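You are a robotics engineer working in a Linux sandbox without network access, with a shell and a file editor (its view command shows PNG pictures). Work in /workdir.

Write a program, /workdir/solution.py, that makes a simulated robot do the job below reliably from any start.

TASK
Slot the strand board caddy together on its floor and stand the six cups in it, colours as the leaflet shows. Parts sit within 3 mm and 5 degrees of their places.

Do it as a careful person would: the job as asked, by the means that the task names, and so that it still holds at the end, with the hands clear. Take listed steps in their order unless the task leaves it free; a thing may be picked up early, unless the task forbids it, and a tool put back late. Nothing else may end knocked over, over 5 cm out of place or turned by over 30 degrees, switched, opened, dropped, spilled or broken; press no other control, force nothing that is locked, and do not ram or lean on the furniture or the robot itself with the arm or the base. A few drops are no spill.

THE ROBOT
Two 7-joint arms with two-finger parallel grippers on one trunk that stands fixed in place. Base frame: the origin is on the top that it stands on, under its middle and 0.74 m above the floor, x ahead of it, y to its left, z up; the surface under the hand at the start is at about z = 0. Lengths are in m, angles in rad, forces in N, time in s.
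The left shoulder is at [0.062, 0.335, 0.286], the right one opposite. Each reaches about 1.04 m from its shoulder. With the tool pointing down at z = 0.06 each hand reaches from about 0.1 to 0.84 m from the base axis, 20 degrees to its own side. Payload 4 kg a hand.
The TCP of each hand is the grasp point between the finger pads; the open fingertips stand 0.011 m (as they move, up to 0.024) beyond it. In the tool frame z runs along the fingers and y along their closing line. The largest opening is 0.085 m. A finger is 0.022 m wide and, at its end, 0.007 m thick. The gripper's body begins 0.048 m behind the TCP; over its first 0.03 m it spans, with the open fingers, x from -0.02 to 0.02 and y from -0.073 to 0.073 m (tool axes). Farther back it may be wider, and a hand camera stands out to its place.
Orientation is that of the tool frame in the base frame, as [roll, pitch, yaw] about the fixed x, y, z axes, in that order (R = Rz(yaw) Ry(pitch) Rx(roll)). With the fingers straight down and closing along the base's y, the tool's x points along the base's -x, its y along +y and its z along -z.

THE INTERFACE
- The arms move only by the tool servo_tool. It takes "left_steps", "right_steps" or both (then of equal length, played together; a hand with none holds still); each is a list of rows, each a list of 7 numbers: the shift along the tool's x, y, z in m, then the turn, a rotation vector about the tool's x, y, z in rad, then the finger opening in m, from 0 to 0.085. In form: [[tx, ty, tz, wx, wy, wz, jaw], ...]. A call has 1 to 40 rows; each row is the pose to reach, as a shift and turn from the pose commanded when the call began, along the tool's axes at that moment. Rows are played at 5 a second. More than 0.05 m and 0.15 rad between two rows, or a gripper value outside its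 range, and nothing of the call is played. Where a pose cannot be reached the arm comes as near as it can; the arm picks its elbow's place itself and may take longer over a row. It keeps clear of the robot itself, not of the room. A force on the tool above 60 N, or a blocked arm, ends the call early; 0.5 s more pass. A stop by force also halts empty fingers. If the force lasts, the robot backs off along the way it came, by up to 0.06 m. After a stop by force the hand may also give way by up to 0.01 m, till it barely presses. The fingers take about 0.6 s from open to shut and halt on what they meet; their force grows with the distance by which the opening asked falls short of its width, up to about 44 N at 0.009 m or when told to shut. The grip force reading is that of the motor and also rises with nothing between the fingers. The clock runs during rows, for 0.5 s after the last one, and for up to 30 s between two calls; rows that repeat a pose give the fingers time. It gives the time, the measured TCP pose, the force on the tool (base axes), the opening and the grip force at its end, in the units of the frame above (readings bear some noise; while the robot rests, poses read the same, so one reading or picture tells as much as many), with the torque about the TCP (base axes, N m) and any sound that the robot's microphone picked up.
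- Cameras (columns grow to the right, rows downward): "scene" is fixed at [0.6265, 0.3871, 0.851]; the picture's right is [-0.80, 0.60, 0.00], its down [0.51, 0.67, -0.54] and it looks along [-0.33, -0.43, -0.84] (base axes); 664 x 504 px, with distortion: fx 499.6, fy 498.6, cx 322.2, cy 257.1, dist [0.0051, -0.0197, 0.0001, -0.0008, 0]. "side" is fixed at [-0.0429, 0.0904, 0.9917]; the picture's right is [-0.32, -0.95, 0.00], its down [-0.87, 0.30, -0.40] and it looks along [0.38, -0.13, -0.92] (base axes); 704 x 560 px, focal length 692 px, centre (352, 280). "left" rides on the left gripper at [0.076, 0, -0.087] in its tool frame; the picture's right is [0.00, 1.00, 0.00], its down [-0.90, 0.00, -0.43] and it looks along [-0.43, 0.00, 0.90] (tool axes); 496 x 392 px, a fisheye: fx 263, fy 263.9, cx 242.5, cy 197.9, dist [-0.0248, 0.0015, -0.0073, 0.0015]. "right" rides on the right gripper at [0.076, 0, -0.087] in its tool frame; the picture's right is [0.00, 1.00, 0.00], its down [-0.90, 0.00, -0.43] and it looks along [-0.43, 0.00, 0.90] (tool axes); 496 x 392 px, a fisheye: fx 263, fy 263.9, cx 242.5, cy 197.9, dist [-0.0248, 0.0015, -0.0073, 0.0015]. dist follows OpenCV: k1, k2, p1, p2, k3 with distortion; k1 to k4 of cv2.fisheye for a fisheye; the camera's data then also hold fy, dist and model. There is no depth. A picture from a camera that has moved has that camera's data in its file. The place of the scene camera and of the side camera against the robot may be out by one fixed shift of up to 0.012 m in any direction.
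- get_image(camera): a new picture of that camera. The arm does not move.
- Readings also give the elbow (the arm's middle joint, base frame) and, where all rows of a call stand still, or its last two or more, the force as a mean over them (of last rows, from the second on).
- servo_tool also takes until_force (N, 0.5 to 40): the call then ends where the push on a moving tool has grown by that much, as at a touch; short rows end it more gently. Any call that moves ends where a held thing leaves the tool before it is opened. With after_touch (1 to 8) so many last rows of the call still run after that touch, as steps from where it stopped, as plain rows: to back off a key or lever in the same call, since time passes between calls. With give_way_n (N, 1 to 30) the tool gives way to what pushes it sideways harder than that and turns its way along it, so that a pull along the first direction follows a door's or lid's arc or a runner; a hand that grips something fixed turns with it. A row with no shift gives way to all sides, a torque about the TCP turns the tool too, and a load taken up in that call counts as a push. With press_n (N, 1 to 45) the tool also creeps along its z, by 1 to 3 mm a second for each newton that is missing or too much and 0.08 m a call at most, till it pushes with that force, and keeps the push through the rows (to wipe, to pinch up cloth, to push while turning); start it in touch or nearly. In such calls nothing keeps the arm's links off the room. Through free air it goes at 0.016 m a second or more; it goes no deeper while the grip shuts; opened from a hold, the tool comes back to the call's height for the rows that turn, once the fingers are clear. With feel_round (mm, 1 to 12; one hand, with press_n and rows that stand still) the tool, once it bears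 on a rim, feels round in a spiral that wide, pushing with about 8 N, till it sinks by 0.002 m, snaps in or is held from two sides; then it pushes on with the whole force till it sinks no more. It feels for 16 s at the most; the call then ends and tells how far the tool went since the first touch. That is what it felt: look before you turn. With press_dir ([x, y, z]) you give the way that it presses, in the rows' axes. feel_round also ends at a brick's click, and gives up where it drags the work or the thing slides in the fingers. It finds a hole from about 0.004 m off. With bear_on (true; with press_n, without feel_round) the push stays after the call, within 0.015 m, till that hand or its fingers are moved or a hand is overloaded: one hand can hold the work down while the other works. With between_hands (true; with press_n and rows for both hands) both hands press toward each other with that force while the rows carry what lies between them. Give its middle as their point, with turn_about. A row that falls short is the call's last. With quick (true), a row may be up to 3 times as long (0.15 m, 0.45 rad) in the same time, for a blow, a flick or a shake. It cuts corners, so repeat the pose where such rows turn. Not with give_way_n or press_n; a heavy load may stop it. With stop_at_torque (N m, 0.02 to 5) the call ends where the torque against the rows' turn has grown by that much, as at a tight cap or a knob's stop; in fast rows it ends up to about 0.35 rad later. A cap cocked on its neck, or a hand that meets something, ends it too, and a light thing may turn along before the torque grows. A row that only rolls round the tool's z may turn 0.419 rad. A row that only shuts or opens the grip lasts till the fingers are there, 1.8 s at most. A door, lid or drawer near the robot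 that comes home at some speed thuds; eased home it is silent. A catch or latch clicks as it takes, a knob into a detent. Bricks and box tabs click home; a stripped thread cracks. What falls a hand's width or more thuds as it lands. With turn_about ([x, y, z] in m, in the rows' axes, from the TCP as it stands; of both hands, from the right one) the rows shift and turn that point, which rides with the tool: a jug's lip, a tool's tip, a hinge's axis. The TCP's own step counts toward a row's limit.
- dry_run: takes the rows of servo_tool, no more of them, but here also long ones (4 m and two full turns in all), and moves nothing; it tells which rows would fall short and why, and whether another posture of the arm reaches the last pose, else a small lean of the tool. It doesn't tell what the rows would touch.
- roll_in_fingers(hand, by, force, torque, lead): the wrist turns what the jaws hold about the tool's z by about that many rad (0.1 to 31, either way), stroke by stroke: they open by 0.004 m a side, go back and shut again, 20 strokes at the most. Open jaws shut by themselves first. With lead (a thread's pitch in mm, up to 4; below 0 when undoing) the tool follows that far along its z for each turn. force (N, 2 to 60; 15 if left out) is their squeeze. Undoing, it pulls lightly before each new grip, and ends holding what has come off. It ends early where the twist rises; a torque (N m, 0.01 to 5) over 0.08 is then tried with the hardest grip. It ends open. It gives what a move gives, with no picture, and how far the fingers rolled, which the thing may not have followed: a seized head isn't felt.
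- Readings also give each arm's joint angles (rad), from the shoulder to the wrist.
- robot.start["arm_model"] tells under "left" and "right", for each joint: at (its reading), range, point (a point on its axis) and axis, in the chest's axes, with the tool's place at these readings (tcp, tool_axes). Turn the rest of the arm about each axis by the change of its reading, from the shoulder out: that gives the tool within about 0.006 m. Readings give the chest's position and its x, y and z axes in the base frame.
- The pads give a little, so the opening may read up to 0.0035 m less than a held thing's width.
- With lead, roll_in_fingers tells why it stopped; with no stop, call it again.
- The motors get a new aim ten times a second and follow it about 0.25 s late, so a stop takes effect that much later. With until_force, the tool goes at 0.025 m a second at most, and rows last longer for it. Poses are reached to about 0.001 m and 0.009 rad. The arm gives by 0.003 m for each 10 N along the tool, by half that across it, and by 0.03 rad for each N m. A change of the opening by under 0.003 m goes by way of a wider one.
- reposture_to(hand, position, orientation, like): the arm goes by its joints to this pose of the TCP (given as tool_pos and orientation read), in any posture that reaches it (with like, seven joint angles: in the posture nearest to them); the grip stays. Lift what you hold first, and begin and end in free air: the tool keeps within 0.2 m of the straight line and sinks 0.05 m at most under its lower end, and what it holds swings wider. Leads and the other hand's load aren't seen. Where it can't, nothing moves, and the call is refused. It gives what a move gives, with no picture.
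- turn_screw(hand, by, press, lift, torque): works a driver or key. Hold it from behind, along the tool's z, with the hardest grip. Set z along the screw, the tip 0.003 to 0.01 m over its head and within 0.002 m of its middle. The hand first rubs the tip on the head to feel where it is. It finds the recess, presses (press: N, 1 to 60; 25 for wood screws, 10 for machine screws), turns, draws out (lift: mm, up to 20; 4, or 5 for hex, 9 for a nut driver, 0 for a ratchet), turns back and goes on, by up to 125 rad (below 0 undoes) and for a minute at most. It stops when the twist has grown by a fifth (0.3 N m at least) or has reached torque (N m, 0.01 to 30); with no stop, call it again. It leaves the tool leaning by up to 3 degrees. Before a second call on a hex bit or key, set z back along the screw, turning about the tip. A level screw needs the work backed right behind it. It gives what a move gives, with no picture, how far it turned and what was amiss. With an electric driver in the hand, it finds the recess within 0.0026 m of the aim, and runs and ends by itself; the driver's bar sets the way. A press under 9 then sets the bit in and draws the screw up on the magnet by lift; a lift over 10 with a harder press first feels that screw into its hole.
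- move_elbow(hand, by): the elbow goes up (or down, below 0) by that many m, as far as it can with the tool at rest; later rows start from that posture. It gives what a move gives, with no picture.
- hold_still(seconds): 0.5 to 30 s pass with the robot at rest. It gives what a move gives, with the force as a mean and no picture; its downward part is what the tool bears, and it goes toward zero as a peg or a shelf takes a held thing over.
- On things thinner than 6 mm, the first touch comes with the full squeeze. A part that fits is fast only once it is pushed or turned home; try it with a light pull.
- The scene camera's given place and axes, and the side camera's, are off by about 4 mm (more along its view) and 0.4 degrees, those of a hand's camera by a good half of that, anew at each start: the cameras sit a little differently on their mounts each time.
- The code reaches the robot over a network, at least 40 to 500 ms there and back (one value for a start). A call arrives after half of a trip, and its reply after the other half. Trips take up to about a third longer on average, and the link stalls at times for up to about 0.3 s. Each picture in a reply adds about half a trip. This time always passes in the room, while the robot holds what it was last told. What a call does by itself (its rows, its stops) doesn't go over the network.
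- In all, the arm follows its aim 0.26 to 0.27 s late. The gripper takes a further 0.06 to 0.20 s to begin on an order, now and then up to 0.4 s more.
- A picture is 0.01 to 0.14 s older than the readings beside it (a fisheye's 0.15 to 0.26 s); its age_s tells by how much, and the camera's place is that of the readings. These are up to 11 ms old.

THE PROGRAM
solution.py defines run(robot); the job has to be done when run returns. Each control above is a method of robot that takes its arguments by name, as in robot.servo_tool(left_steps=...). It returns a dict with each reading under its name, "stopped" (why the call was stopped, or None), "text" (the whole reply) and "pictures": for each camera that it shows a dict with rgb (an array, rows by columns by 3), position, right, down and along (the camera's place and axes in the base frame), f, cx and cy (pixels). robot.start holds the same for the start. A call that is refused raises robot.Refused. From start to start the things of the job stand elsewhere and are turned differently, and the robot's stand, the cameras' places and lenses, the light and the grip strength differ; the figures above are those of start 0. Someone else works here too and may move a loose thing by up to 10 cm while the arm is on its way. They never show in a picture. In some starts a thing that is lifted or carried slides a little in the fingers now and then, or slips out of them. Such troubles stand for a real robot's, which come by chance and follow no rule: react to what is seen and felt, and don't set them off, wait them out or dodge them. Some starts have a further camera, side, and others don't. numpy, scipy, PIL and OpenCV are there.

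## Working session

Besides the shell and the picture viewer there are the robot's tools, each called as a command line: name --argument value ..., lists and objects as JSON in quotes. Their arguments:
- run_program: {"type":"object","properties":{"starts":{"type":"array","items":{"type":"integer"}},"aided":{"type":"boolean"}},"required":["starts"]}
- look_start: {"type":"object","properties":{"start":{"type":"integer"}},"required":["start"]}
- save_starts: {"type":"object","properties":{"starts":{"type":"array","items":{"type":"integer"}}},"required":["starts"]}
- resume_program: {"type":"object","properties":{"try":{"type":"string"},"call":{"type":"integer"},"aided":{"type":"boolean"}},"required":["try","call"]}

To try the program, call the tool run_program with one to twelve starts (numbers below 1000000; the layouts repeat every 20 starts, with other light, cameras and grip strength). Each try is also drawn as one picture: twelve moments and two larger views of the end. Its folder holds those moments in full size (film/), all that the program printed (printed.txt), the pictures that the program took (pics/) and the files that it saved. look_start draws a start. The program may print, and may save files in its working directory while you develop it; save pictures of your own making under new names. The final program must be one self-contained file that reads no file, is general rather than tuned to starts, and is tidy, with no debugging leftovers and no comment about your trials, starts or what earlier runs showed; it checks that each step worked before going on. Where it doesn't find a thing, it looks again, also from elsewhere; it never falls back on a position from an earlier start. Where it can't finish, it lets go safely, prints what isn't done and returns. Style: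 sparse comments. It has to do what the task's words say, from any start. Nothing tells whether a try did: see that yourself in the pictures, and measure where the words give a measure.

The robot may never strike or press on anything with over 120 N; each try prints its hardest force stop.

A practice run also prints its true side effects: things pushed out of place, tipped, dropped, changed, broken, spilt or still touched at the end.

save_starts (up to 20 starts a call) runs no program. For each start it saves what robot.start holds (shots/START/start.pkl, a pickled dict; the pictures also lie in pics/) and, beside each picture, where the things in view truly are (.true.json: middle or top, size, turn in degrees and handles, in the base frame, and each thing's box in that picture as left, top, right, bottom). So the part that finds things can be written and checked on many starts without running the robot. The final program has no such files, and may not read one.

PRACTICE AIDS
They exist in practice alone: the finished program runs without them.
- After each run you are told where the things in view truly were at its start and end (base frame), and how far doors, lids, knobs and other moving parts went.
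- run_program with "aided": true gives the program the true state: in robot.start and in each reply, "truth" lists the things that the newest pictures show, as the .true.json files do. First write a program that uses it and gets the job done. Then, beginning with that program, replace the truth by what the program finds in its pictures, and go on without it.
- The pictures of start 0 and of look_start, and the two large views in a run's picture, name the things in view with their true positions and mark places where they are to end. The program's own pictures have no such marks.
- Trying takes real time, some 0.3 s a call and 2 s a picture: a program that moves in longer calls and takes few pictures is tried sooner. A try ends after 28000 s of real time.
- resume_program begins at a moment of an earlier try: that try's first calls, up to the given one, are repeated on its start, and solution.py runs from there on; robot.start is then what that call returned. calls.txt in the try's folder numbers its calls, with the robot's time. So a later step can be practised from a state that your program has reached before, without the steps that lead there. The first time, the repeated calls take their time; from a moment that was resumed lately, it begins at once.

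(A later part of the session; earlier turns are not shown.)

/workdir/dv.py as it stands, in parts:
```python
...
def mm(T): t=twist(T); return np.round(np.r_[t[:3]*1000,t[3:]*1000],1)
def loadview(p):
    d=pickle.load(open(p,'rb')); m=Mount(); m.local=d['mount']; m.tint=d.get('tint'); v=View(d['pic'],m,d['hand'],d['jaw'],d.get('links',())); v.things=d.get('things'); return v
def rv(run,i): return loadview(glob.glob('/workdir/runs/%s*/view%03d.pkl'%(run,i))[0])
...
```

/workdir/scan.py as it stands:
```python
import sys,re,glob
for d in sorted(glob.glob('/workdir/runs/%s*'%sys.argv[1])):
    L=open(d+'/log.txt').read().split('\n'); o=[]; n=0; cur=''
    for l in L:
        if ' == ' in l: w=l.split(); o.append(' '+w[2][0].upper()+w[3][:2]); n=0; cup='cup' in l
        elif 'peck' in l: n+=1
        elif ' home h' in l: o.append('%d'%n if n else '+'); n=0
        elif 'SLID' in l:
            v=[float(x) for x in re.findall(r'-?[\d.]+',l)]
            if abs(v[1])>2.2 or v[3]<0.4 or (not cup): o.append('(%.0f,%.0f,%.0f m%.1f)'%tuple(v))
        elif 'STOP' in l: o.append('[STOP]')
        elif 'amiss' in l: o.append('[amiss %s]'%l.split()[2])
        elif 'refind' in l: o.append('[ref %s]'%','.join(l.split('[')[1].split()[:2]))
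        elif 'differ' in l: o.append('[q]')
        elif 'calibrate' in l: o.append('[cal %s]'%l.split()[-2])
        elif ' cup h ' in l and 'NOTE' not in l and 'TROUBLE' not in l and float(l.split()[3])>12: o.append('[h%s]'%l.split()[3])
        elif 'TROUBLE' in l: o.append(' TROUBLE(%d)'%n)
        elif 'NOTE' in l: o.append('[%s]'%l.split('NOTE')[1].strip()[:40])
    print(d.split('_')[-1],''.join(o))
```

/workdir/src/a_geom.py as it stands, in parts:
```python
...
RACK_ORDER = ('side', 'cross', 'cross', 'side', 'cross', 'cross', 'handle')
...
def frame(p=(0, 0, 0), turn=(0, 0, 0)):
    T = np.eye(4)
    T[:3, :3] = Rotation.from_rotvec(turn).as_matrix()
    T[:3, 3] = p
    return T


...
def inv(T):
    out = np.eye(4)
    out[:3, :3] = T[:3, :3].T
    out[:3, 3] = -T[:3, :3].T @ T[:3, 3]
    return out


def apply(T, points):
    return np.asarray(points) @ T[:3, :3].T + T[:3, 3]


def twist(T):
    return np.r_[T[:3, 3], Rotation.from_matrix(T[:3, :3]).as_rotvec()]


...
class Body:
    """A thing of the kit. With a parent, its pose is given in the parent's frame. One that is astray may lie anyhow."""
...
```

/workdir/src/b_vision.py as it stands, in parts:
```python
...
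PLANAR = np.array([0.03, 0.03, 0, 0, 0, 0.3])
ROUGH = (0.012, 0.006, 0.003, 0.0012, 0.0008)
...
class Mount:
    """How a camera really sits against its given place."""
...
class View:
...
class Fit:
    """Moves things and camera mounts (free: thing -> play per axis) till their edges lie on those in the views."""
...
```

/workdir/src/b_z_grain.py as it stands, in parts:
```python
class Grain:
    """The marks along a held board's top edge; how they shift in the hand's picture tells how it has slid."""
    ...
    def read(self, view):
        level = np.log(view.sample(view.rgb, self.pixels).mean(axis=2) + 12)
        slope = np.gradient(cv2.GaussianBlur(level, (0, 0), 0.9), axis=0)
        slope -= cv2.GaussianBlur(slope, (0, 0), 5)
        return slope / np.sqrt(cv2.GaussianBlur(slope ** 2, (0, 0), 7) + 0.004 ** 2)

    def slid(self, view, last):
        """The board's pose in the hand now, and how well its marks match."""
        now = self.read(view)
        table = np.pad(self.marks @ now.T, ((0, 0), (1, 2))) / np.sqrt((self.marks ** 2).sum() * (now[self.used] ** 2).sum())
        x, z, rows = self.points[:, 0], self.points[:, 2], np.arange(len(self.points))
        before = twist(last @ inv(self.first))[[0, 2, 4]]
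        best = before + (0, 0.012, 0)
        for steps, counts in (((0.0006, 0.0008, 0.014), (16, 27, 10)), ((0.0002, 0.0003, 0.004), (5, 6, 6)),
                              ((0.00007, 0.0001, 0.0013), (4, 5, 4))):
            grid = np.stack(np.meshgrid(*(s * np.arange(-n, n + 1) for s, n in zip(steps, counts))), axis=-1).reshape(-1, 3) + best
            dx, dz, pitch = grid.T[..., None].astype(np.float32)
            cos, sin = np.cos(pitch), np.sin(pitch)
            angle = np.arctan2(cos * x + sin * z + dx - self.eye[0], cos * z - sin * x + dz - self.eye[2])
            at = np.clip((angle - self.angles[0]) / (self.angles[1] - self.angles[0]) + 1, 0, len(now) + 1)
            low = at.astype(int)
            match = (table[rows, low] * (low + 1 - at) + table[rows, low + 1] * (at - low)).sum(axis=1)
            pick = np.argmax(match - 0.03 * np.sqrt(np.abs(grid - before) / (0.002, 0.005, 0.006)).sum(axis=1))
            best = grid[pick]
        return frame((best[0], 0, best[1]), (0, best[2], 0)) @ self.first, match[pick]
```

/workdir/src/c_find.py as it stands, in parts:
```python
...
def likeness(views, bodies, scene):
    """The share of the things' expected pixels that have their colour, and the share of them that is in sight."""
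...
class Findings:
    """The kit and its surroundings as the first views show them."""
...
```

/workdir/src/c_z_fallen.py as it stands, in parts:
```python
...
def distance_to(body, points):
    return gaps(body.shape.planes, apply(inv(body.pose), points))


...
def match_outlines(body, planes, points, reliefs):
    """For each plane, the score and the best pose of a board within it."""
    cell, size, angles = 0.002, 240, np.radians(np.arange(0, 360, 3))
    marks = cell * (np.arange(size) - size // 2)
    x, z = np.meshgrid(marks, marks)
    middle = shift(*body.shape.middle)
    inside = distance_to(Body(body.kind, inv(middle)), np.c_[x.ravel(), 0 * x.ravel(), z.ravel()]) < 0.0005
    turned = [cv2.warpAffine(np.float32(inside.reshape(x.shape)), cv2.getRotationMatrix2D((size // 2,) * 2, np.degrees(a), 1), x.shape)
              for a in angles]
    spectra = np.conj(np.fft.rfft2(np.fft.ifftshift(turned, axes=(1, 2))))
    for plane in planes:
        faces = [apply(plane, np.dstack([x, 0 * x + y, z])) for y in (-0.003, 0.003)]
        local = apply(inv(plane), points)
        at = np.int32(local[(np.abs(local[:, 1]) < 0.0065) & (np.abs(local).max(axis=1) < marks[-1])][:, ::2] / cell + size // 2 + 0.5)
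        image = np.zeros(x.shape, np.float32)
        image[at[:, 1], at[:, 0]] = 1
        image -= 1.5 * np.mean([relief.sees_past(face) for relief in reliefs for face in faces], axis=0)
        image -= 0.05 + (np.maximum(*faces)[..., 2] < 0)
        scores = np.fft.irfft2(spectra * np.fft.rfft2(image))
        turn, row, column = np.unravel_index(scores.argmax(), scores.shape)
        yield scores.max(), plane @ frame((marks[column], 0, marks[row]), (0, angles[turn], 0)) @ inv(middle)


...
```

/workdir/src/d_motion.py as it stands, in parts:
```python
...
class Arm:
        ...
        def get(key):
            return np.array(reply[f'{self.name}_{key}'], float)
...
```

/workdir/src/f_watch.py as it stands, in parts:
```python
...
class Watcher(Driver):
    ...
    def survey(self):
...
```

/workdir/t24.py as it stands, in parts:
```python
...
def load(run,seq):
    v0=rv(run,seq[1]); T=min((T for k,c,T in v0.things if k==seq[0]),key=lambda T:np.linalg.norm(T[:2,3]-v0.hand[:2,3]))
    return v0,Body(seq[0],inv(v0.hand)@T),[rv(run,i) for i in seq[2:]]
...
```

run_program --starts '[74,200,201,202,203,204,205,206,207,208,209,210]'

```text
start 74: the program did not end by itself; ended at 189 s after 66 calls; force stops 0; side effects: cd side0 is still touched; picture: runs/028_start74/film.png
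truly, at the start (base frame, m): caddy floor middle [0.418, 0.238, 0.006], turned -177.0 degrees; caddy side middle [0.152, 0.629, 0.034], turned -117.0 degrees; caddy side middle [0.249, 0.58, 0.034], turned -117.0 degrees; cross board middle [0.184, 0.612, 0.028], turned -117.0 degrees; cross board middle [0.217, 0.596, 0.028], turned -117.0 degrees; cross board middle [0.281, 0.564, 0.028], turned -117.0 degrees; cross board middle [0.313, 0.548, 0.028], turned -117.0 degrees; handle board middle [0.345, 0.532, 0.066], turned -117.0 degrees; red parts cup middle [0.063, 0.123, 0.031], turned -99.0 degrees; red parts cup middle [0.209, 0.022, 0.031], turned 74.0 degrees; yellow parts cup middle [0.562, -0.028, 0.031], turned 1.0 degrees; yellow parts cup middle [0.471, 0.038, 0.031], turned 135.0 degrees; blue parts cup middle [0.239, 0.107, 0.031], turned 36.0 degrees; blue parts cup middle [0.211, 0.23, 0.031], turned -100.0 degrees; spacer sleeve middle [0.385, -0.115, 0.011], turned -90.0 degrees; spacer sleeve middle [0.33, -0.115, 0.011], turned -90.0 degrees
truly, at the end (base frame, m): caddy floor middle [0.418, 0.238, 0.006], turned -177.0 degrees; caddy side middle [0.423, 0.175, 0.069], turned -176.0 degrees; caddy side middle [0.415, 0.301, 0.029], turned -177.0 degrees; cross board middle [0.184, 0.612, 0.028], turned -117.0 degrees; cross board middle [0.217, 0.596, 0.028], turned -117.0 degrees; cross board middle [0.281, 0.564, 0.028], turned -117.0 degrees; cross board middle [0.313, 0.548, 0.028], turned -117.0 degrees; handle board middle [0.345, 0.532, 0.066], turned -117.0 degrees; red parts cup middle [0.063, 0.123, 0.031], turned -99.0 degrees; red parts cup middle [0.209, 0.022, 0.031], turned 74.0 degrees; yellow parts cup middle [0.562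, -0.028, 0.031], turned 1.0 degrees; yellow parts cup middle [0.471, 0.038, 0.031], turned 135.0 degrees; blue parts cup middle [0.239, 0.107, 0.031], turned 36.0 degrees; blue parts cup middle [0.211, 0.23, 0.031], turned -100.0 degrees; caddy leaflet middle [0.679, 0.259, 0.133], turned -90.0 degrees; spacer sleeve middle [0.385, -0.115, 0.011], turned -90.0 degrees

start 200: the program did not end by itself; ended at 194 s after 68 calls; force stops 0; side effects: cd side0 is still touched; picture: runs/028_start200/film.png
truly, at the start (base frame, m): caddy floor middle [0.215, -0.099, 0.006], turned -10.0 degrees; caddy side middle [0.305, 0.167, 0.034], turned -87.0 degrees; caddy side middle [0.413, 0.172, 0.034], turned -87.0 degrees; cross board middle [0.341, 0.169, 0.028], turned -87.0 degrees; cross board middle [0.377, 0.171, 0.028], turned -87.0 degrees; cross board middle [0.448, 0.174, 0.028], turned -87.0 degrees; cross board middle [0.484, 0.176, 0.028], turned -87.0 degrees; handle board middle [0.52, 0.178, 0.066], turned -87.0 degrees; red parts cup middle [0.45, -0.012, 0.031], turned -160.0 degrees; red parts cup middle [0.352, -0.28, 0.031], turned -129.0 degrees; yellow parts cup middle [0.523, -0.374, 0.031], turned -163.0 degrees; yellow parts cup middle [0.297, -0.401, 0.031], turned -74.0 degrees; blue parts cup middle [0.501, -0.25, 0.031], turned 157.0 degrees; blue parts cup middle [0.413, -0.142, 0.031], turned -156.0 degrees; spacer sleeve middle [0.385, -0.465, 0.011], turned -90.0 degrees; spacer sleeve middle [0.33, -0.465, 0.011], turned -90.0 degrees
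truly, at the end (base frame, m): caddy floor middle [0.218, -0.101, 0.006], turned -9.0 degrees; caddy side middle [0.228, -0.039, 0.069], turned -9.0 degrees; caddy side middle [0.207, -0.164, 0.029], turned 171.0 degrees; cross board middle [0.341, 0.169, 0.028], turned -87.0 degrees; cross board middle [0.377, 0.171, 0.028], turned -87.0 degrees; cross board middle [0.448, 0.174, 0.028], turned -87.0 degrees; cross board middle [0.484, 0.176, 0.028], turned -87.0 degrees; handle board middle [0.52, 0.178, 0.066], turned -87.0 degrees; red parts cup middle [0.45, -0.012, 0.031], turned -160.0 degrees; red parts cup middle [0.352, -0.28, 0.031], turned -129.0 degrees; yellow parts cup middle [0.523, -0.374, 0.031], turned -163.0 degrees; yellow parts cup middle [0.297, -0.401, 0.031], turned -74.0 degrees; blue parts cup middle [0.501, -0.25, 0.031], turned 157.0 degrees; blue parts cup middle [0.413, -0.142, 0.031], turned -156.0 degrees; slotted board holder middle [0.413, 0.172, 0.011], turned -87.0 degrees; caddy leaflet middle [0.679, -0.05, 0.133], turned -91.0 degrees

start 201: the program ran to its end; ended at 1041 s after 363 calls; force stops 0; side effects: none; picture: runs/028_start201/film.png
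truly, at the start (base frame, m): caddy floor middle [0.375, -0.048, 0.006], turned 79.0 degrees; caddy side middle [0.249, 0.245, 0.034], turned -94.0 degrees; caddy side middle [0.357, 0.238, 0.034], turned -94.0 degrees; cross board middle [0.285, 0.243, 0.028], turned -94.0 degrees; cross board middle [0.321, 0.24, 0.028], turned -94.0 degrees; cross board middle [0.393, 0.235, 0.028], turned -94.0 degrees; cross board middle [0.429, 0.233, 0.028], turned -94.0 degrees; handle board middle [0.464, 0.23, 0.066], turned -94.0 degrees; red parts cup middle [0.437, -0.409, 0.031], turned 43.0 degrees; red parts cup middle [0.127, -0.116, 0.031], turned 116.0 degrees; yellow parts cup middle [0.301, -0.226, 0.031], turned -161.0 degrees; yellow parts cup middle [0.251, -0.356, 0.031], turned 126.0 degrees; blue parts cup middle [0.44, -0.292, 0.031], turned 30.0 degrees; blue parts cup middle [0.136, -0.248, 0.031], turned -160.0 degrees; caddy leaflet middle [0.61, -0.074, 0.133], turned -91.0 degrees; slotted board holder middle [0.357, 0.238, 0.011], turned -94.0 degrees
truly, at the end (base frame, m): caddy floor middle [0.374, -0.045, 0.006], turned 79.0 degrees; caddy side middle [0.312, -0.033, 0.029], turned -101.0 degrees; caddy side middle [0.436, -0.057, 0.029], turned -101.0 degrees; cross board middle [0.357, -0.138, 0.034], turned 169.0 degrees; cross board middle [0.368, -0.076, 0.034], turned 170.0 degrees; cross board middle [0.38, -0.014, 0.034], turned 169.0 degrees; cross board middle [0.391, 0.048, 0.034], turned 169.0 degrees; handle board middle [0.374, -0.045, 0.072], turned -101.0 degrees; red parts cup middle [0.393, -0.113, 0.043], turned 79.0 degrees; red parts cup middle [0.355, 0.022, 0.043], turned 80.0 degrees; yellow parts cup middle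 [0.342, -0.04, 0.043], turned -101.0 degrees; yellow parts cup middle [0.405, -0.052, 0.043], turned 169.0 degrees; blue parts cup middle [0.33, -0.1, 0.043], turned 79.0 degrees; blue parts cup middle [0.416, 0.01, 0.043], turned 80.0 degrees; caddy leaflet middle [0.61, -0.074, 0.133], turned -91.0 degrees; slotted board holder middle [0.357, 0.238, 0.011], turned -94.0 degrees
The caddy is together and the six cups stand in it.

start 202: the program ran to its end; ended at 904 s after 299 calls; force stops 0; side effects: none; picture: runs/028_start202/film.png
truly, at the start (base frame, m): caddy floor middle [0.315, -0.15, 0.006], turned -90.0 degrees; caddy side middle [0.159, 0.162, 0.034], turned -87.0 degrees; caddy side middle [0.267, 0.168, 0.034], turned -87.0 degrees; cross board middle [0.195, 0.164, 0.028], turned -87.0 degrees; cross board middle [0.231, 0.166, 0.028], turned -87.0 degrees; cross board middle [0.303, 0.171, 0.028], turned -87.0 degrees; cross board middle [0.339, 0.173, 0.028], turned -87.0 degrees; handle board middle [0.375, 0.175, 0.066], turned -87.0 degrees; red parts cup middle [0.171, -0.203, 0.031], turned -60.0 degrees; red parts cup middle [0.254, -0.382, 0.031], turned -91.0 degrees; yellow parts cup middle [0.405, -0.523, 0.031], turned 57.0 degrees; yellow parts cup middle [0.268, -0.463, 0.031], turned -77.0 degrees; blue parts cup middle [0.444, -0.218, 0.031], turned 93.0 degrees; blue parts cup middle [0.457, -0.37, 0.031], turned -22.0 degrees; caddy leaflet middle [0.598, -0.088, 0.133], turned -92.0 degrees; slotted board holder middle [0.267, 0.168, 0.011], turned -87.0 degrees
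truly, at the end (base frame, m): caddy floor middle [0.315, -0.157, 0.006], turned -90.0 degrees; caddy side middle [0.252, -0.157, 0.029], turned -90.0 degrees; caddy side middle [0.378, -0.156, 0.029], turned -90.0 degrees; cross board middle [0.315, -0.125, 0.034], turned -180.0 degrees; cross board middle [0.316, -0.251, 0.034], turned -180.0 degrees; cross board middle [0.315, -0.188, 0.034], turned -180.0 degrees; cross board middle [0.314, -0.062, 0.034], turned -180.0 degrees; handle board middle [0.315, -0.157, 0.072], turned -90.0 degrees; red parts cup middle [0.281, -0.094, 0.043], turned -89.0 degrees; red parts cup middle [0.347, -0.22, 0.043], turned -90.0 degrees; yellow parts cup middle [0.347, -0.156, 0.043], turned 91.0 degrees; yellow parts cup middle [0.284, -0.158, 0.043], turned 91.0 degrees; blue parts cup middle [0.284, -0.22, 0.043], turned 91.0 degrees; blue parts cup middle [0.345, -0.093, 0.043], turned 0.0 degrees; caddy leaflet middle [0.598, -0.088, 0.133], turned -92.0 degrees; slotted board holder middle [0.267, 0.168, 0.011], turned -87.0 degrees
The caddy is together and the six cups stand in it.

start 203: the program ran to its end; ended at 922 s after 312 calls; force stops 0; side effects: none; picture: runs/028_start203/film.png
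truly, at the start (base frame, m): caddy floor middle [0.415, -0.224, 0.006], turned -17.0 degrees; caddy side middle [0.148, 0.127, 0.034], turned -106.0 degrees; caddy side middle [0.252, 0.098, 0.034], turned -106.0 degrees; cross board middle [0.183, 0.117, 0.028], turned -106.0 degrees; cross board middle [0.217, 0.107, 0.028], turned -106.0 degrees; cross board middle [0.286, 0.088, 0.028], turned -106.0 degrees; cross board middle [0.321, 0.078, 0.028], turned -106.0 degrees; handle board middle [0.356, 0.068, 0.066], turned -106.0 degrees; red parts cup middle [0.209, -0.11, 0.031], turned 138.0 degrees; red parts cup middle [0.231, -0.394, 0.031], turned 144.0 degrees; yellow parts cup middle [0.352, -0.422, 0.031], turned 17.0 degrees; yellow parts cup middle [0.285, -0.517, 0.031], turned -168.0 degrees; blue parts cup middle [0.467, -0.387, 0.031], turned 89.0 degrees; blue parts cup middle [0.376, -0.538, 0.031], turned 132.0 degrees; spacer sleeve middle [0.385, -0.615, 0.011], turned -90.0 degrees; spacer sleeve middle [0.33, -0.615, 0.011], turned -90.0 degrees
truly, at the end (base frame, m): caddy floor middle [0.413, -0.223, 0.006], turned -17.0 degrees; caddy side middle [0.395, -0.284, 0.029], turned 163.0 degrees; caddy side middle [0.431, -0.163, 0.029], turned -17.0 degrees; cross board middle [0.443, -0.232, 0.034], turned -107.0 degrees; cross board middle [0.382, -0.214, 0.034], turned -107.0 degrees; cross board middle [0.322, -0.196, 0.034], turned -107.0 degrees; cross board middle [0.503, -0.25, 0.034], turned -107.0 degrees; handle board middle [0.412, -0.223, 0.072], turned 163.0 degrees; red parts cup middle [0.344, -0.235, 0.043], turned -17.0 degrees; red parts cup middle [0.482, -0.212, 0.043], turned 164.0 degrees; yellow parts cup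 middle [0.421, -0.194, 0.043], turned 74.0 degrees; yellow parts cup middle [0.402, -0.255, 0.043], turned -107.0 degrees; blue parts cup middle [0.463, -0.271, 0.043], turned 73.0 degrees; blue parts cup middle [0.362, -0.176, 0.043], turned 163.0 degrees; caddy leaflet middle [0.672, -0.235, 0.133], turned -88.0 degrees
The caddy is together and the six cups stand in it.

start 204: the program did not end by itself; ended at 215 s after 70 calls; force stops 0; side effects: cd side0 is still touched; picture: runs/028_start204/film.png
truly, at the start (base frame, m): caddy floor middle [0.339, -0.183, 0.006], turned -103.0 degrees; caddy side middle [0.244, 0.091, 0.034], turned -73.0 degrees; caddy side middle [0.347, 0.123, 0.034], turned -73.0 degrees; cross board middle [0.278, 0.102, 0.028], turned -73.0 degrees; cross board middle [0.312, 0.113, 0.028], turned -73.0 degrees; cross board middle [0.381, 0.134, 0.028], turned -73.0 degrees; cross board middle [0.415, 0.145, 0.028], turned -73.0 degrees; handle board middle [0.45, 0.156, 0.066], turned -73.0 degrees; red parts cup middle [0.288, -0.53, 0.031], turned -53.0 degrees; red parts cup middle [0.581, -0.464, 0.031], turned 8.0 degrees; yellow parts cup middle [0.093, -0.188, 0.031], turned -104.0 degrees; yellow parts cup middle [0.161, -0.392, 0.031], turned -154.0 degrees; blue parts cup middle [0.48, -0.375, 0.031], turned -86.0 degrees; blue parts cup middle [0.323, -0.429, 0.031], turned 117.0 degrees; caddy leaflet middle [0.67, -0.192, 0.133], turned -91.0 degrees; spacer sleeve middle [0.385, -0.615, 0.011], turned -90.0 degrees
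truly, at the end (base frame, m): caddy floor middle [0.339, -0.181, 0.006], turned -103.0 degrees; caddy side middle [0.401, -0.195, 0.029], turned -103.0 degrees; caddy side middle [0.278, -0.167, 0.029], turned -103.0 degrees; cross board middle [0.278, 0.102, 0.028], turned -73.0 degrees; cross board middle [0.312, 0.113, 0.028], turned -73.0 degrees; cross board middle [0.381, 0.134, 0.028], turned -73.0 degrees; cross board middle [0.415, 0.145, 0.028], turned -73.0 degrees; handle board middle [0.45, 0.156, 0.066], turned -73.0 degrees; red parts cup middle [0.288, -0.53, 0.031], turned -53.0 degrees; red parts cup middle [0.581, -0.464, 0.031], turned 8.0 degrees; yellow parts cup middle [0.093, -0.188, 0.031], turned -104.0 degrees; yellow parts cup middle [0.161, -0.392, 0.031], turned -154.0 degrees; blue parts cup middle [0.48, -0.375, 0.031], turned -86.0 degrees; blue parts cup middle [0.323, -0.429, 0.031], turned 117.0 degrees; caddy leaflet middle [0.67, -0.192, 0.133], turned -91.0 degrees; slotted board holder middle [0.347, 0.123, 0.011], turned -73.0 degrees

start 205: the program ran to its end; ended at 965 s after 308 calls; force stops 0; side effects: none; picture: runs/028_start205/film.png
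truly, at the start (base frame, m): caddy floor middle [0.338, 0.013, 0.006], turned -95.0 degrees; caddy side middle [0.206, 0.332, 0.034], turned -103.0 degrees; caddy side middle [0.311, 0.307, 0.034], turned -103.0 degrees; cross board middle [0.241, 0.324, 0.028], turned -103.0 degrees; cross board middle [0.276, 0.315, 0.028], turned -103.0 degrees; cross board middle [0.346, 0.298, 0.028], turned -103.0 degrees; cross board middle [0.381, 0.29, 0.028], turned -103.0 degrees; handle board middle [0.416, 0.282, 0.066], turned -103.0 degrees; red parts cup middle [0.157, -0.057, 0.031], turned 54.0 degrees; red parts cup middle [0.428, -0.327, 0.031], turned -82.0 degrees; yellow parts cup middle [0.538, -0.316, 0.031], turned 94.0 degrees; yellow parts cup middle [0.334, -0.267, 0.031], turned -165.0 degrees; blue parts cup middle [0.437, -0.213, 0.031], turned -107.0 degrees; blue parts cup middle [0.225, -0.218, 0.031], turned -111.0 degrees; slotted board holder middle [0.311, 0.307, 0.011], turned -103.0 degrees; caddy leaflet middle [0.625, -0.003, 0.133], turned -82.0 degrees
truly, at the end (base frame, m): caddy floor middle [0.343, 0.015, 0.006], turned -95.0 degrees; caddy side middle [0.281, 0.021, 0.029], turned -95.0 degrees; caddy side middle [0.406, 0.009, 0.029], turned -95.0 degrees; cross board middle [0.334, -0.079, 0.034], turned 175.0 degrees; cross board middle [0.34, -0.016, 0.034], turned 175.0 degrees; cross board middle [0.346, 0.047, 0.034], turned 175.0 degrees; cross board middle [0.352, 0.11, 0.034], turned 175.0 degrees; handle board middle [0.343, 0.016, 0.072], turned -95.0 degrees; red parts cup middle [0.37, -0.05, 0.043], turned -5.0 degrees; red parts cup middle [0.318, 0.081, 0.043], turned -5.0 degrees; yellow parts cup middle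 [0.312, 0.017, 0.043], turned 175.0 degrees; yellow parts cup middle [0.374, 0.012, 0.043], turned -95.0 degrees; blue parts cup middle [0.306, -0.044, 0.043], turned -95.0 degrees; blue parts cup middle [0.381, 0.075, 0.043], turned -95.0 degrees; caddy leaflet middle [0.625, -0.003, 0.133], turned -82.0 degrees; slotted board holder middle [0.311, 0.306, 0.011], turned -103.0 degrees
The caddy is together and the six cups stand in it.

start 206: the program ran to its end; ended at 1012 s after 332 calls; force stops 0; side effects: none; picture: runs/028_start206/film.png
truly, at the start (base frame, m): caddy floor middle [0.203, -0.154, 0.006], turned 100.0 degrees; caddy side middle [0.15, 0.16, 0.034], turned -82.0 degrees; caddy side middle [0.257, 0.175, 0.034], turned -82.0 degrees; cross board middle [0.186, 0.165, 0.028], turned -82.0 degrees; cross board middle [0.222, 0.17, 0.028], turned -82.0 degrees; cross board middle [0.293, 0.18, 0.028], turned -82.0 degrees; cross board middle [0.329, 0.185, 0.028], turned -82.0 degrees; handle board middle [0.364, 0.189, 0.066], turned -82.0 degrees; red parts cup middle [0.302, -0.361, 0.031], turned -38.0 degrees; red parts cup middle [0.268, -0.497, 0.031], turned -113.0 degrees; yellow parts cup middle [0.177, -0.446, 0.031], turned -19.0 degrees; yellow parts cup middle [0.175, -0.34, 0.031], turned -12.0 degrees; blue parts cup middle [0.374, -0.196, 0.031], turned -144.0 degrees; blue parts cup middle [0.429, -0.496, 0.031], turned -41.0 degrees; caddy leaflet middle [0.563, -0.11, 0.133], turned -90.0 degrees; spacer sleeve middle [0.285, -0.565, 0.011], turned -90.0 degrees
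truly, at the end (base frame, m): caddy floor middle [0.205, -0.155, 0.006], turned 100.0 degrees; caddy side middle [0.143, -0.165, 0.029], turned 99.0 degrees; caddy side middle [0.267, -0.144, 0.029], turned -81.0 degrees; cross board middle [0.19, -0.062, 0.034], turned -171.0 degrees; cross board middle [0.2, -0.124, 0.034], turned -170.0 degrees; cross board middle [0.221, -0.248, 0.034], turned -171.0 degrees; cross board middle [0.211, -0.186, 0.034], turned -171.0 degrees; handle board middle [0.205, -0.155, 0.072], turned -81.0 degrees; red parts cup middle [0.247, -0.213, 0.043], turned 10.0 degrees; red parts cup middle [0.164, -0.099, 0.043], turned 10.0 degrees; yellow parts cup middle [0.174, -0.161, 0.043], turned 10.0 degrees; yellow parts cup middle [0.237, -0.149, 0.043], turned -80.0 degrees; blue parts cup middle [0.226, -0.089, 0.043], turned -170.0 degrees; blue parts cup middle [0.185, -0.222, 0.043], turned 10.0 degrees; caddy leaflet middle [0.563, -0.11, 0.133], turned -90.0 degrees; slotted board holder middle [0.258, 0.175, 0.011], turned -82.0 degrees
The caddy is together and the six cups stand in it.

start 207: the program ran to its end; ended at 899 s after 297 calls; force stops 0; side effects: none; picture: runs/028_start207/film.png
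truly, at the start (base frame, m): caddy floor middle [0.327, -0.161, 0.006], turned -20.0 degrees; caddy side middle [0.271, 0.106, 0.034], turned -82.0 degrees; caddy side middle [0.378, 0.122, 0.034], turned -82.0 degrees; cross board middle [0.307, 0.111, 0.028], turned -82.0 degrees; cross board middle [0.342, 0.116, 0.028], turned -82.0 degrees; cross board middle [0.414, 0.127, 0.028], turned -82.0 degrees; cross board middle [0.449, 0.132, 0.028], turned -82.0 degrees; handle board middle [0.485, 0.137, 0.066], turned -82.0 degrees; red parts cup middle [0.196, -0.375, 0.031], turned -28.0 degrees; red parts cup middle [0.359, -0.428, 0.031], turned 18.0 degrees; yellow parts cup middle [0.413, -0.338, 0.031], turned -149.0 degrees; yellow parts cup middle [0.381, -0.525, 0.031], turned -61.0 degrees; blue parts cup middle [0.515, -0.358, 0.031], turned 172.0 degrees; blue parts cup middle [0.08, -0.49, 0.031], turned 159.0 degrees; spacer sleeve middle [0.385, -0.615, 0.011], turned -90.0 degrees; spacer sleeve middle [0.33, -0.615, 0.011], turned -90.0 degrees
truly, at the end (base frame, m): caddy floor middle [0.325, -0.16, 0.006], turned -20.0 degrees; caddy side middle [0.346, -0.101, 0.029], turned -20.0 degrees; caddy side middle [0.304, -0.219, 0.029], turned -20.0 degrees; cross board middle [0.236, -0.127, 0.034], turned -110.0 degrees; cross board middle [0.295, -0.149, 0.034], turned -110.0 degrees; cross board middle [0.355, -0.17, 0.034], turned -110.0 degrees; cross board middle [0.414, -0.192, 0.034], turned -110.0 degrees; handle board middle [0.325, -0.159, 0.072], turned -20.0 degrees; red parts cup middle [0.255, -0.168, 0.043], turned 70.0 degrees; red parts cup middle [0.396, -0.151, 0.043], turned 70.0 degrees; yellow parts cup middle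 [0.336, -0.131, 0.043], turned -110.0 degrees; yellow parts cup middle [0.315, -0.189, 0.043], turned -20.0 degrees; blue parts cup middle [0.277, -0.109, 0.043], turned -110.0 degrees; blue parts cup middle [0.374, -0.211, 0.043], turned -109.0 degrees; caddy leaflet middle [0.679, -0.19, 0.133], turned -89.0 degrees; slotted board holder middle [0.378, 0.122, 0.011], turned -82.0 degrees
The caddy is together and the six cups stand in it.

start 208: the program did not end by itself; ended at 280 s after 89 calls; force stops 0; side effects: cd cross0 is still touched; picture: runs/028_start208/film.png
truly, at the start (base frame, m): caddy floor middle [0.386, -0.037, 0.006], turned 86.0 degrees; caddy side middle [0.241, 0.257, 0.034], turned -69.0 degrees; caddy side middle [0.342, 0.296, 0.034], turned -69.0 degrees; cross board middle [0.275, 0.27, 0.028], turned -69.0 degrees; cross board middle [0.309, 0.283, 0.028], turned -69.0 degrees; cross board middle [0.376, 0.308, 0.028], turned -69.0 degrees; cross board middle [0.41, 0.321, 0.028], turned -69.0 degrees; handle board middle [0.443, 0.334, 0.066], turned -69.0 degrees; red parts cup middle [0.534, -0.29, 0.031], turned 157.0 degrees; red parts cup middle [0.401, -0.332, 0.031], turned 61.0 degrees; yellow parts cup middle [0.2, 0.014, 0.031], turned 37.0 degrees; yellow parts cup middle [0.053, -0.17, 0.031], turned 173.0 degrees; blue parts cup middle [0.429, -0.239, 0.031], turned 151.0 degrees; blue parts cup middle [0.096, -0.03, 0.031], turned 163.0 degrees; caddy leaflet middle [0.636, 0.078, 0.133], turned -87.0 degrees; slotted board holder middle [0.342, 0.296, 0.011], turned -69.0 degrees
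truly, at the end (base frame, m): caddy floor middle [0.389, -0.036, 0.006], turned 86.0 degrees; caddy side middle [0.326, -0.032, 0.029], turned -94.0 degrees; caddy side middle [0.452, -0.041, 0.029], turned -94.0 degrees; cross board middle [0.382, -0.133, 0.108], turned 176.0 degrees; cross board middle [0.308, 0.283, 0.028], turned -69.0 degrees; cross board middle [0.376, 0.308, 0.028], turned -69.0 degrees; cross board middle [0.409, 0.321, 0.028], turned -69.0 degrees; handle board middle [0.443, 0.334, 0.066], turned -69.0 degrees; red parts cup middle [0.534, -0.29, 0.031], turned 157.0 degrees; red parts cup middle [0.401, -0.332, 0.031], turned 61.0 degrees; yellow parts cup middle [0.2, 0.014, 0.031], turned 37.0 degrees; yellow parts cup middle [0.053, -0.17, 0.031], turned 173.0 degrees; blue parts cup middle [0.429, -0.239, 0.031], turned 151.0 degrees; blue parts cup middle [0.096, -0.03, 0.031], turned 163.0 degrees; spacer sleeve middle [0.385, -0.415, 0.011], turned -90.0 degrees; spacer sleeve middle [0.33, -0.415, 0.011], turned -90.0 degrees

start 209: the program ran to its end; ended at 870 s after 310 calls; force stops 0; side effects: none; picture: runs/028_start209/film.png
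truly, at the start (base frame, m): caddy floor middle [0.233, -0.027, 0.006], turned -88.0 degrees; caddy side middle [0.19, 0.288, 0.034], turned -91.0 degrees; caddy side middle [0.298, 0.286, 0.034], turned -91.0 degrees; cross board middle [0.226, 0.287, 0.028], turned -91.0 degrees; cross board middle [0.262, 0.287, 0.028], turned -91.0 degrees; cross board middle [0.334, 0.286, 0.028], turned -91.0 degrees; cross board middle [0.37, 0.286, 0.028], turned -91.0 degrees; handle board middle [0.406, 0.285, 0.066], turned -91.0 degrees; red parts cup middle [0.041, -0.119, 0.031], turned -140.0 degrees; red parts cup middle [0.336, -0.216, 0.031], turned 42.0 degrees; yellow parts cup middle [0.394, -0.012, 0.031], turned 81.0 degrees; yellow parts cup middle [0.441, -0.39, 0.031], turned 91.0 degrees; blue parts cup middle [0.491, -0.241, 0.031], turned -8.0 degrees; blue parts cup middle [0.212, -0.247, 0.031], turned -102.0 degrees; caddy leaflet middle [0.568, 0.02, 0.133], turned -92.0 degrees; slotted board holder middle [0.298, 0.286, 0.011], turned -91.0 degrees
truly, at the end (base frame, m): caddy floor middle [0.234, -0.031, 0.006], turned -89.0 degrees; caddy side middle [0.298, -0.03, 0.029], turned -89.0 degrees; caddy side middle [0.172, -0.032, 0.029], turned -89.0 degrees; cross board middle [0.235, -0.062, 0.034], turned -179.0 degrees; cross board middle [0.235, 0.001, 0.034], turned -179.0 degrees; cross board middle [0.234, 0.064, 0.034], turned -179.0 degrees; cross board middle [0.236, -0.125, 0.034], turned -179.0 degrees; handle board middle [0.235, -0.03, 0.072], turned -89.0 degrees; red parts cup middle [0.267, -0.094, 0.043], turned -89.0 degrees; red parts cup middle [0.202, 0.031, 0.043], turned 90.0 degrees; yellow parts cup middle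 [0.267, -0.032, 0.043], turned 91.0 degrees; yellow parts cup middle [0.202, -0.032, 0.043], turned -179.0 degrees; blue parts cup middle [0.265, 0.032, 0.043], turned 91.0 degrees; blue parts cup middle [0.204, -0.095, 0.043], turned -89.0 degrees; caddy leaflet middle [0.568, 0.02, 0.133], turned -92.0 degrees; slotted board holder middle [0.298, 0.286, 0.011], turned -90.0 degrees
The caddy is together and the six cups stand in it.

start 210: the program did not end by itself; ended at 163 s after 50 calls; force stops 0; side effects: cd side1 is still touched; picture: runs/028_start210/film.png
truly, at the start (base frame, m): caddy floor middle [0.341, -0.124, 0.006], turned -100.0 degrees; caddy side middle [0.268, 0.234, 0.034], turned -109.0 degrees; caddy side middle [0.37, 0.199, 0.034], turned -109.0 degrees; cross board middle [0.302, 0.223, 0.028], turned -109.0 degrees; cross board middle [0.336, 0.211, 0.028], turned -109.0 degrees; cross board middle [0.404, 0.187, 0.028], turned -109.0 degrees; cross board middle [0.438, 0.175, 0.028], turned -109.0 degrees; handle board middle [0.472, 0.163, 0.066], turned -109.0 degrees; red parts cup middle [0.096, -0.201, 0.031], turned -170.0 degrees; red parts cup middle [0.558, -0.308, 0.031], turned 6.0 degrees; yellow parts cup middle [0.449, -0.373, 0.031], turned -99.0 degrees; yellow parts cup middle [0.526, -0.469, 0.031], turned 53.0 degrees; blue parts cup middle [0.509, -0.227, 0.031], turned -64.0 degrees; blue parts cup middle [0.321, -0.324, 0.031], turned -117.0 degrees; slotted board holder middle [0.37, 0.199, 0.011], turned -109.0 degrees; caddy leaflet middle [0.672, -0.035, 0.133], turned -89.0 degrees
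truly, at the end (base frame, m): caddy floor middle [0.341, -0.123, 0.006], turned -100.0 degrees; caddy side middle [0.268, 0.234, 0.034], turned -109.0 degrees; caddy side middle [0.403, -0.134, 0.035], turned -100.0 degrees; cross board middle [0.302, 0.223, 0.028], turned -109.0 degrees; cross board middle [0.336, 0.211, 0.028], turned -109.0 degrees; cross board middle [0.404, 0.187, 0.028], turned -109.0 degrees; cross board middle [0.438, 0.175, 0.028], turned -109.0 degrees; handle board middle [0.472, 0.163, 0.066], turned -109.0 degrees; red parts cup middle [0.096, -0.201, 0.031], turned -170.0 degrees; red parts cup middle [0.558, -0.308, 0.031], turned 6.0 degrees; yellow parts cup middle [0.449, -0.373, 0.031], turned -99.0 degrees; yellow parts cup middle [0.526, -0.469, 0.031], turned 53.0 degrees; blue parts cup middle [0.509, -0.227, 0.031], turned -64.0 degrees; blue parts cup middle [0.321, -0.324, 0.031], turned -117.0 degrees; caddy leaflet middle [0.672, -0.035, 0.133], turned -89.0 degrees; slotted board holder middle [0.37, 0.199, 0.011], turned -109.0 degrees
```

```bash
cd /workdir; for s in 74 200 204 208 210; do echo "-- $s"; cat runs/028_start$s/printed.txt | tail -5; tail -2 runs/028_start$s/log.txt | cut -c1-150; tail -2 runs/028_start$s/calls.txt | cut -c1-150; done; dmesg 2>/dev/null | grep -i -E "oom|killed" | tail -6 | cut -c1-220; free -m; cat /sys/fs/cgroup/memory.events 2>/dev/null
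```

```text
-- 74
179 look#18 side board [ 0.7  0.1  0.   0.   0.  -0. ] sd [0.34 0.09 0.   0.   0.   1.2 ] ag 0.93 66
183 lifted err [-0.9 -1.1 -0.6 -0.6 -1.   0.4] aim [0. 0. 0.] F [ 0.  -0.4  0.4] M [-0.    0.02  0.01] op 8.8 
65 189.0 s servo_tool
66 189.1 s get_image
-- 200
186 look#18 side board [ 0.2 -0.2 -0.  -0.   0.   0.5] sd [0.36 0.09 0.   0.   0.   1.27] ag 0.91 60
190 lifted err [ 1.6  0.4  0.7 -1.6 -4.   1.9] aim [0. 0. 0.] F [ 0.1 -0.2  0.7] M [-0.05 -0.01  0.02] op 8.7 
67 194.0 s servo_tool
68 194.1 s get_image
-- 204
211    peck at [-0.1 -0.2  2.1] h 9.7 [-0.1  0.  -0.6]
215    rub h -0.2 [-1.7 -0.2  4.1] [-1.1 -0.7  3.3] [ 0.05  0.03 -0.01]
69 214.8 s servo_tool
70 215.1 s get_image
-- 208
268 look#25 cross board [-0.3 -0.3  0.  -0.  -0.  -0.1] sd [0.19 0.1  0.   0.   0.   2.  ] ag 1.00 46
273 lifted err [ 0.4  1.3 -1.1  0.6  4.  -0. ] aim [0. 0. 0.] F [ 0.7 -0.3  0.2] M [-0.01  0.01  0.02] op 9.0 
88 278.8 s servo_tool
89 279.2 s get_image
-- 210
153 look#12 floor [-0.2  0.5  0.   0.   0.   1. ] sd [0.08 0.06 0.   0.   0.   0.85] ag 1.00 226
163    peck at [-0.1  0.2 -1.7] h 6.3 [ 0.9  0.4 -1.3]
49 162.6 s servo_tool
50 162.9 s get_image
               total        used        free      shared  buff/cache   available
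Mem:            3987         344        3352          13         517        3642
Swap:              0           0           0
```

```bash
cd /workdir; cat t32.py | head -30; cat > t57.py <<'E'
exec(open('dv.py').read())
import resource,tracemalloc
def LOG(*a): pass
def rss(): return resource.getrusage(resource.RUSAGE_SELF).ru_maxrss//1024
print('import',rss())
def timed(name,f):
    tracemalloc.start(); t=time.time(); r=f(); print(name,'peak %.0f MB'%(tracemalloc.get_traced_memory()[1]/1e6),'rss',rss(),'%.1f s'%(time.time()-t)); tracemalloc.stop(); return r
what=sys.argv[1]
if what=='grain':
    v0=rv('027_start36',11)
    k,c,T=min(v0.things,key=lambda t:np.linalg.norm(apply(t[2],(0,0,0.035))-v0.hand[:3,3]) if t[0] in RACK_ORDER else 9)
    b=Body(k,inv(v0.hand)@T); g=Grain(v0,b); v=rv('027_start36',12)
    P,m=timed('grain',lambda:g.slid(v,b.local)); print(mm(P@inv(b.local)),m)
if what=='survey':
    out=[]; mounts={}
    for d in pickle.load(open('runs/020_start35/survey.pkl','rb')):
        m=mounts.setdefault((d['pic']['rgb'].shape,None if d['hand'] is None else tuple(np.round(d['tint'],4))),Mount()); out.append(View(d['pic'],m,d['hand'],d['jaw'],d['links']))
    print(len(out)); timed('findings',lambda:Findings(out))
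if what in('board','cup'):
    run,ids,kind,col,spot={'board':('027_start36',(79,80),'handle','wood',(0.172,0.227,0.03)),'cup':('027_start84',None,'cup','blue',(0.45,-0.434,0.03))}[what]
    vs=[loadview(f) for f in sorted(glob.glob('runs/%s/view*.pkl'%run)) if pickle.load(open(f,'rb')).get('label')=='fallen'][:6]
    scene=[Body(k,T,colour=c) for k,c,T in vs[0].things]; b=Body(kind,np.eye(4),colour=col); print(len(vs))
    print(timed(what,lambda:(find_cup if kind=='cup' else find_board)(b,[vs[i:i+2] for i in range(0,len(vs),2)],scene,np.array(spot))),b.middle)
if what=='fit':
    v=rv('027_start35',100); scene=[Body(k,T,colour=c) for k,c,T in v.things]
    fam=[b for b in scene if b.kind not in('foot','rack','leaflet')]
    timed('fit',lambda:Fit([v],fam,scene,{fam[0]:PLANAR},ROUGH)); timed('like',lambda:likeness([v],fam,scene))
E
for w in grain survey board cup fit; do OMP_NUM_THREADS=1 python t57.py $w 2>&1 | tail -4; done
```

```text
exec(open('dv.py').read())
V='-v' in sys.argv
def LOG(w,*a):
    if V: print(*a)
ims=[]
for f in sorted(g for a in sys.argv[2:] if a!='-v' for g in glob.glob('runs/%s*/drop*.pkl'%a)):
    d=pickle.load(open(f,'rb'))
    if (d['kind']=='cup')!=(sys.argv[1]=='cup'): continue
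    vs=[loadview(f.rsplit('/',1)[0]+'/view%03d.pkl'%i) for i in d['views']]
    scene=[Body(k,T,colour=c) for k,c,T in vs[0].things]
    body=Body(d['kind'],np.eye(4),colour=d['colour']); spot=d['spot']*(1,1,0)+(0,0,0.03); t=time.time()
    score=(find_cup if d['kind']=='cup' else find_board)(body,[vs[i:i+2] for i in range(0,len(vs)-1,2)],scene,spot)
    c=apply(body.pose,(body.shape.corners.max(0)+body.shape.corners.min(0))/2)
    tr=min(d['truth'],key=lambda t:np.linalg.norm(np.array(t['centre'])-c))
    print(f[9:],len(vs),'%.2f'%score,tr['name'],'err',np.round(1000*(c-tr['centre']),1),'tilt %.0f'%np.degrees(np.arccos(body.pose[2,2])),tr['tilt'],'from spot %.0f'%(1000*np.linalg.norm((c-spot)[:2])),'%.0fs'%(time.time()-t))
    u=vs[2].project(c).astype(int); h=110 if d['kind']!='cup' else 55; u=np.clip(u,h,vs[2].size-h)
    fit=Fit(vs[2:3],[body],scene,{},(0.0008,)); ims.append(draw(vs[2],fit,2,crop=(u[0]-h,u[1]-h,u[0]+h,u[1]+h)))
sheet('v/a.png',ims,4 if sys.argv[1]!='cup' else 7)
import 90
grain peak 601 MB rss 668 4.5 s
[ 4.9 -0.  26.7  0.   0.   0. ] 0.49241267766507746
import 91
22
findings peak 109 MB rss 276 23.9 s
import 91
4
board peak 230 MB rss 301 5.5 s
1.1431285265166595 [0.21638571 0.21704183 0.02664272]
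import 90
6
cup peak 33 MB rss 138 5.2 s
1.8914037059970463 [ 0.45024198 -0.43448041  0.02538278]
import 91
fit peak 10 MB rss 100 1.2 s
like peak 40 MB rss 127 0.1 s
```

```bash
cd /workdir; python - <<'E'
def sub(p,a,b):
    s=open(p).read(); assert s.count(a)==1,(p,a,s.count(a)); open(p,'w').write(s.replace(a,b))
s=open('src/b_z_grain.py').read()
s=s[:s.index('    def slid(')]+'''    def matches(self, table, slides):
        """How well the marks match after each of these slides: along x, along z and about y."""
        x, _, z = self.points.T
        dx, dz, pitch = slides.T[..., None]
        cos, sin = np.cos(pitch), np.sin(pitch)
        angle = np.arctan2(cos * x + sin * z + dx - self.eye[0], cos * z - sin * x + dz - self.eye[2])
        at = np.clip((angle - self.angles[0]) / (self.angles[1] - self.angles[0]) + 1, 0, len(self.angles) + 1)
        rows, low = np.arange(len(x)), at.astype(int)
        return (table[rows, low] * (low + 1 - at) + table[rows, low + 1] * (at - low)).sum(axis=1)

    def slid(self, view, last):
        """The board's pose in the hand now, and how well its marks match."""
        now = self.read(view)
        table = np.pad(self.marks @ now.T, ((0, 0), (1, 2))) / np.sqrt((self.marks ** 2).sum() * (now[self.used] ** 2).sum())
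        before = twist(last @ inv(self.first))[[0, 2, 4]]
        best = before + (0, 0.012, 0)
        for steps, counts in (((0.0006, 0.0008, 0.014), (16, 27, 10)), ((0.0002, 0.0003, 0.004), (5, 6, 6)),
                              ((0.00007, 0.0001, 0.0013), (4, 5, 4))):
            grid = np.stack(np.meshgrid(*(s * np.arange(-n, n + 1) for s, n in zip(steps, counts))), axis=-1).reshape(-1, 3) + best
            match = np.concatenate([self.matches(table, grid[i:i + 100]) for i in range(0, len(grid), 100)])
            pick = np.argmax(match - 0.03 * np.sqrt(np.abs(grid - before) / (0.002, 0.005, 0.006)).sum(axis=1))
            best = grid[pick]
        return frame((best[0], 0, best[1]), (0, best[2], 0)) @ self.first, match[pick]
'''
open('src/b_z_grain.py','w').write(s)
sub('src/c_z_fallen.py','''    inside = distance_to(Body(body.kind, inv(middle)), np.c_[x.ravel(), 0 * x.ravel(), z.ravel()]) < 0.0005
    turned = [cv2.warpAffine(np.float32(inside.reshape(x.shape)), cv2.getRotationMatrix2D((size // 2,) * 2, np.degrees(a), 1), x.shape)
              for a in angles]
    spectra = np.conj(np.fft.rfft2(np.fft.ifftshift(turned, axes=(1, 2))))
''','''    centred = Body(body.kind, inv(middle))
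    inside = np.float32([distance_to(centred, row) < 0.0005 for row in np.dstack([x, 0 * x, z])])
    turned = (cv2.warpAffine(inside, cv2.getRotationMatrix2D((size // 2,) * 2, np.degrees(a), 1), x.shape) for a in angles)
    spectra = [np.conj(np.fft.rfft2(np.fft.ifftshift(outline))) for outline in turned]
''')
sub('src/c_z_fallen.py','''        scores = np.fft.irfft2(spectra * np.fft.rfft2(image))
        turn, row, column = np.unravel_index(scores.argmax(), scores.shape)
        yield scores.max(), plane @ frame((marks[column], 0, marks[row]), (0, angles[turn], 0)) @ inv(middle)
''','''        spectrum = np.fft.rfft2(image)
        peaks = (cv2.minMaxLoc(np.fft.irfft2(outline * spectrum))[1::2] for outline in spectra)
        (score, (column, row)), angle = max(zip(peaks, angles))
        yield score, plane @ frame((marks[column], 0, marks[row]), (0, angle, 0)) @ inv(middle)
''')
E
for w in grain board; do OMP_NUM_THREADS=1 python t57.py $w 2>&1 | tail -3; done; OMP_NUM_THREADS=1 python t32.py board 015 | cut -c1-150; python scan.py 028 | cut -c1-700
```

```text
import 90
grain peak 4 MB rss 97 0.5 s
[ 4.9 -0.  26.7  0.   0.   0. ] 0.4924126688557754
4
board peak 58 MB rss 241 4.4 s
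1.1431285265166595 [0.21638571 0.21704183 0.02664272]
start0/drop012.pkl 6 1.47 caddy side err [ 0.1 -0.9 -0.8] tilt 90 90 from spot 50 4s
start1/drop018.pkl 6 1.42 caddy side err [ 0.1  0.5 -0.5] tilt 9 9 from spot 19 5s
start2/drop024.pkl 6 1.52 cross board err [ 0.2 -0.4 -0.7] tilt 90 90 from spot 61 4s
start3/drop030.pkl 6 1.46 cross board err [-0.4  0.8 -0.1] tilt 84 84 from spot 91 4s
start4/drop036.pkl 6 1.65 handle board err [ 0.7 -0.5 -0. ] tilt 76 76 from spot 82 5s
start5/drop042.pkl 6 1.54 cross board err [-0.2  0.7 -0.2] tilt 0 0 from spot 42 4s
start7/drop054.pkl 6 1.67 handle board err [ 0.  -0.3 -0.7] tilt 90 90 from spot 57 5s
start200 [cal 0.98][cal 1.00] Lsi1 Lsi
start201 [cal 0.99][cal 0.97] Lsi(0,6,0 m0.7)1 Rsi1 Rcr1 Rcr1 Rcr1 Rha1 Rcr1 Rha1 Rye Rye Rbl[STOP][recover the blue cup slipped out of the ][found blue cup 1.94 [ 421. -305.   31.] ] Rbl(-0,0,0 m0.0) Rre Rre[q] Lbl[STOP][recover the blue cup slipped out of the ][found blue cup 1.78 [ 365. -206.   26.] ] Rbl
start202 [reposture right [ 0.34  0.11  0.22  1.38][cal 1.00][cal 0.93] Lsi1 Lsi(1,3,0 m0.7)1 Lcr1 Lcr1 Rcr1 Rha1 Rcr1 Rha1 Rye Rye Rbl[q] Lre Rre Lbl
start203 [half way][cal 0.95][cal 1.00] Lsi1 Rsi1 Rcr1 Rcr1 Rcr1 Rha1 Rcr1 Rha1 Rye Rye[h43.2] Rbl Rre[ref -97.4,-21.4] Rre Rre Rre Rbl
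start204 [cal 0.98][cal 0.98] Lsi1 Lsi
start205 [reposture left [ 0.3   0.11  0.17  1.39 ][cal 0.99][cal 0.96] Lsi1 Rsi1 Rcr1 Rcr1 Rcr1 Rha2 Rcr1 Rha1 Rye Rye Rbl Rre[ref 0.4,-0.4] Rre(0,0,0 m0.0) Rbl
start206 [reposture right [ 0.37  0.11  0.26  1.38][cal 0.98][cal 1.00] Lsi1 Rsi1 Rcr1 Rcr1 Lcr1 Lha1 Lcr1 Lha1 Lye Lye Lye Lbl Rre(-0,-0,0 m0.0) Rre Rbl Lbl[ref 0.4,0.5]
start207 [cal 0.96][cal 0.99] Lsi1 Lsi1 Lcr1 Lcr1 Lcr1 Lha1 Lcr1 Lha1 Rye Rye Rbl Lre Rre[ref -2.6,2.7][ref -0.4,0.4](0,0,0 m0.2) Rbl
start208 [cal 0.99][cal 0.96] Lsi(0,3,0 m0.8)1 Rsi1 Rcr
start209 [reposture left [ 0.26  0.11  0.13  1.38 ][cal 1.00][cal 0.94] Rsi1 Rsi1 Rcr1 Rcr1 Rcr1 Rha1 Lcr1 Rha1 Rye Rye Rbl Rre(0,0,0 m0.0) Lre Lbl[ref 70.5,28.8] Lbl
start210 [reposture right [ 0.26  0.11  0.13  1.38][cal 1.00][cal 0.99] Lsi
start74 [cal 0.98][cal 0.94] Lsi1 Lsi
```

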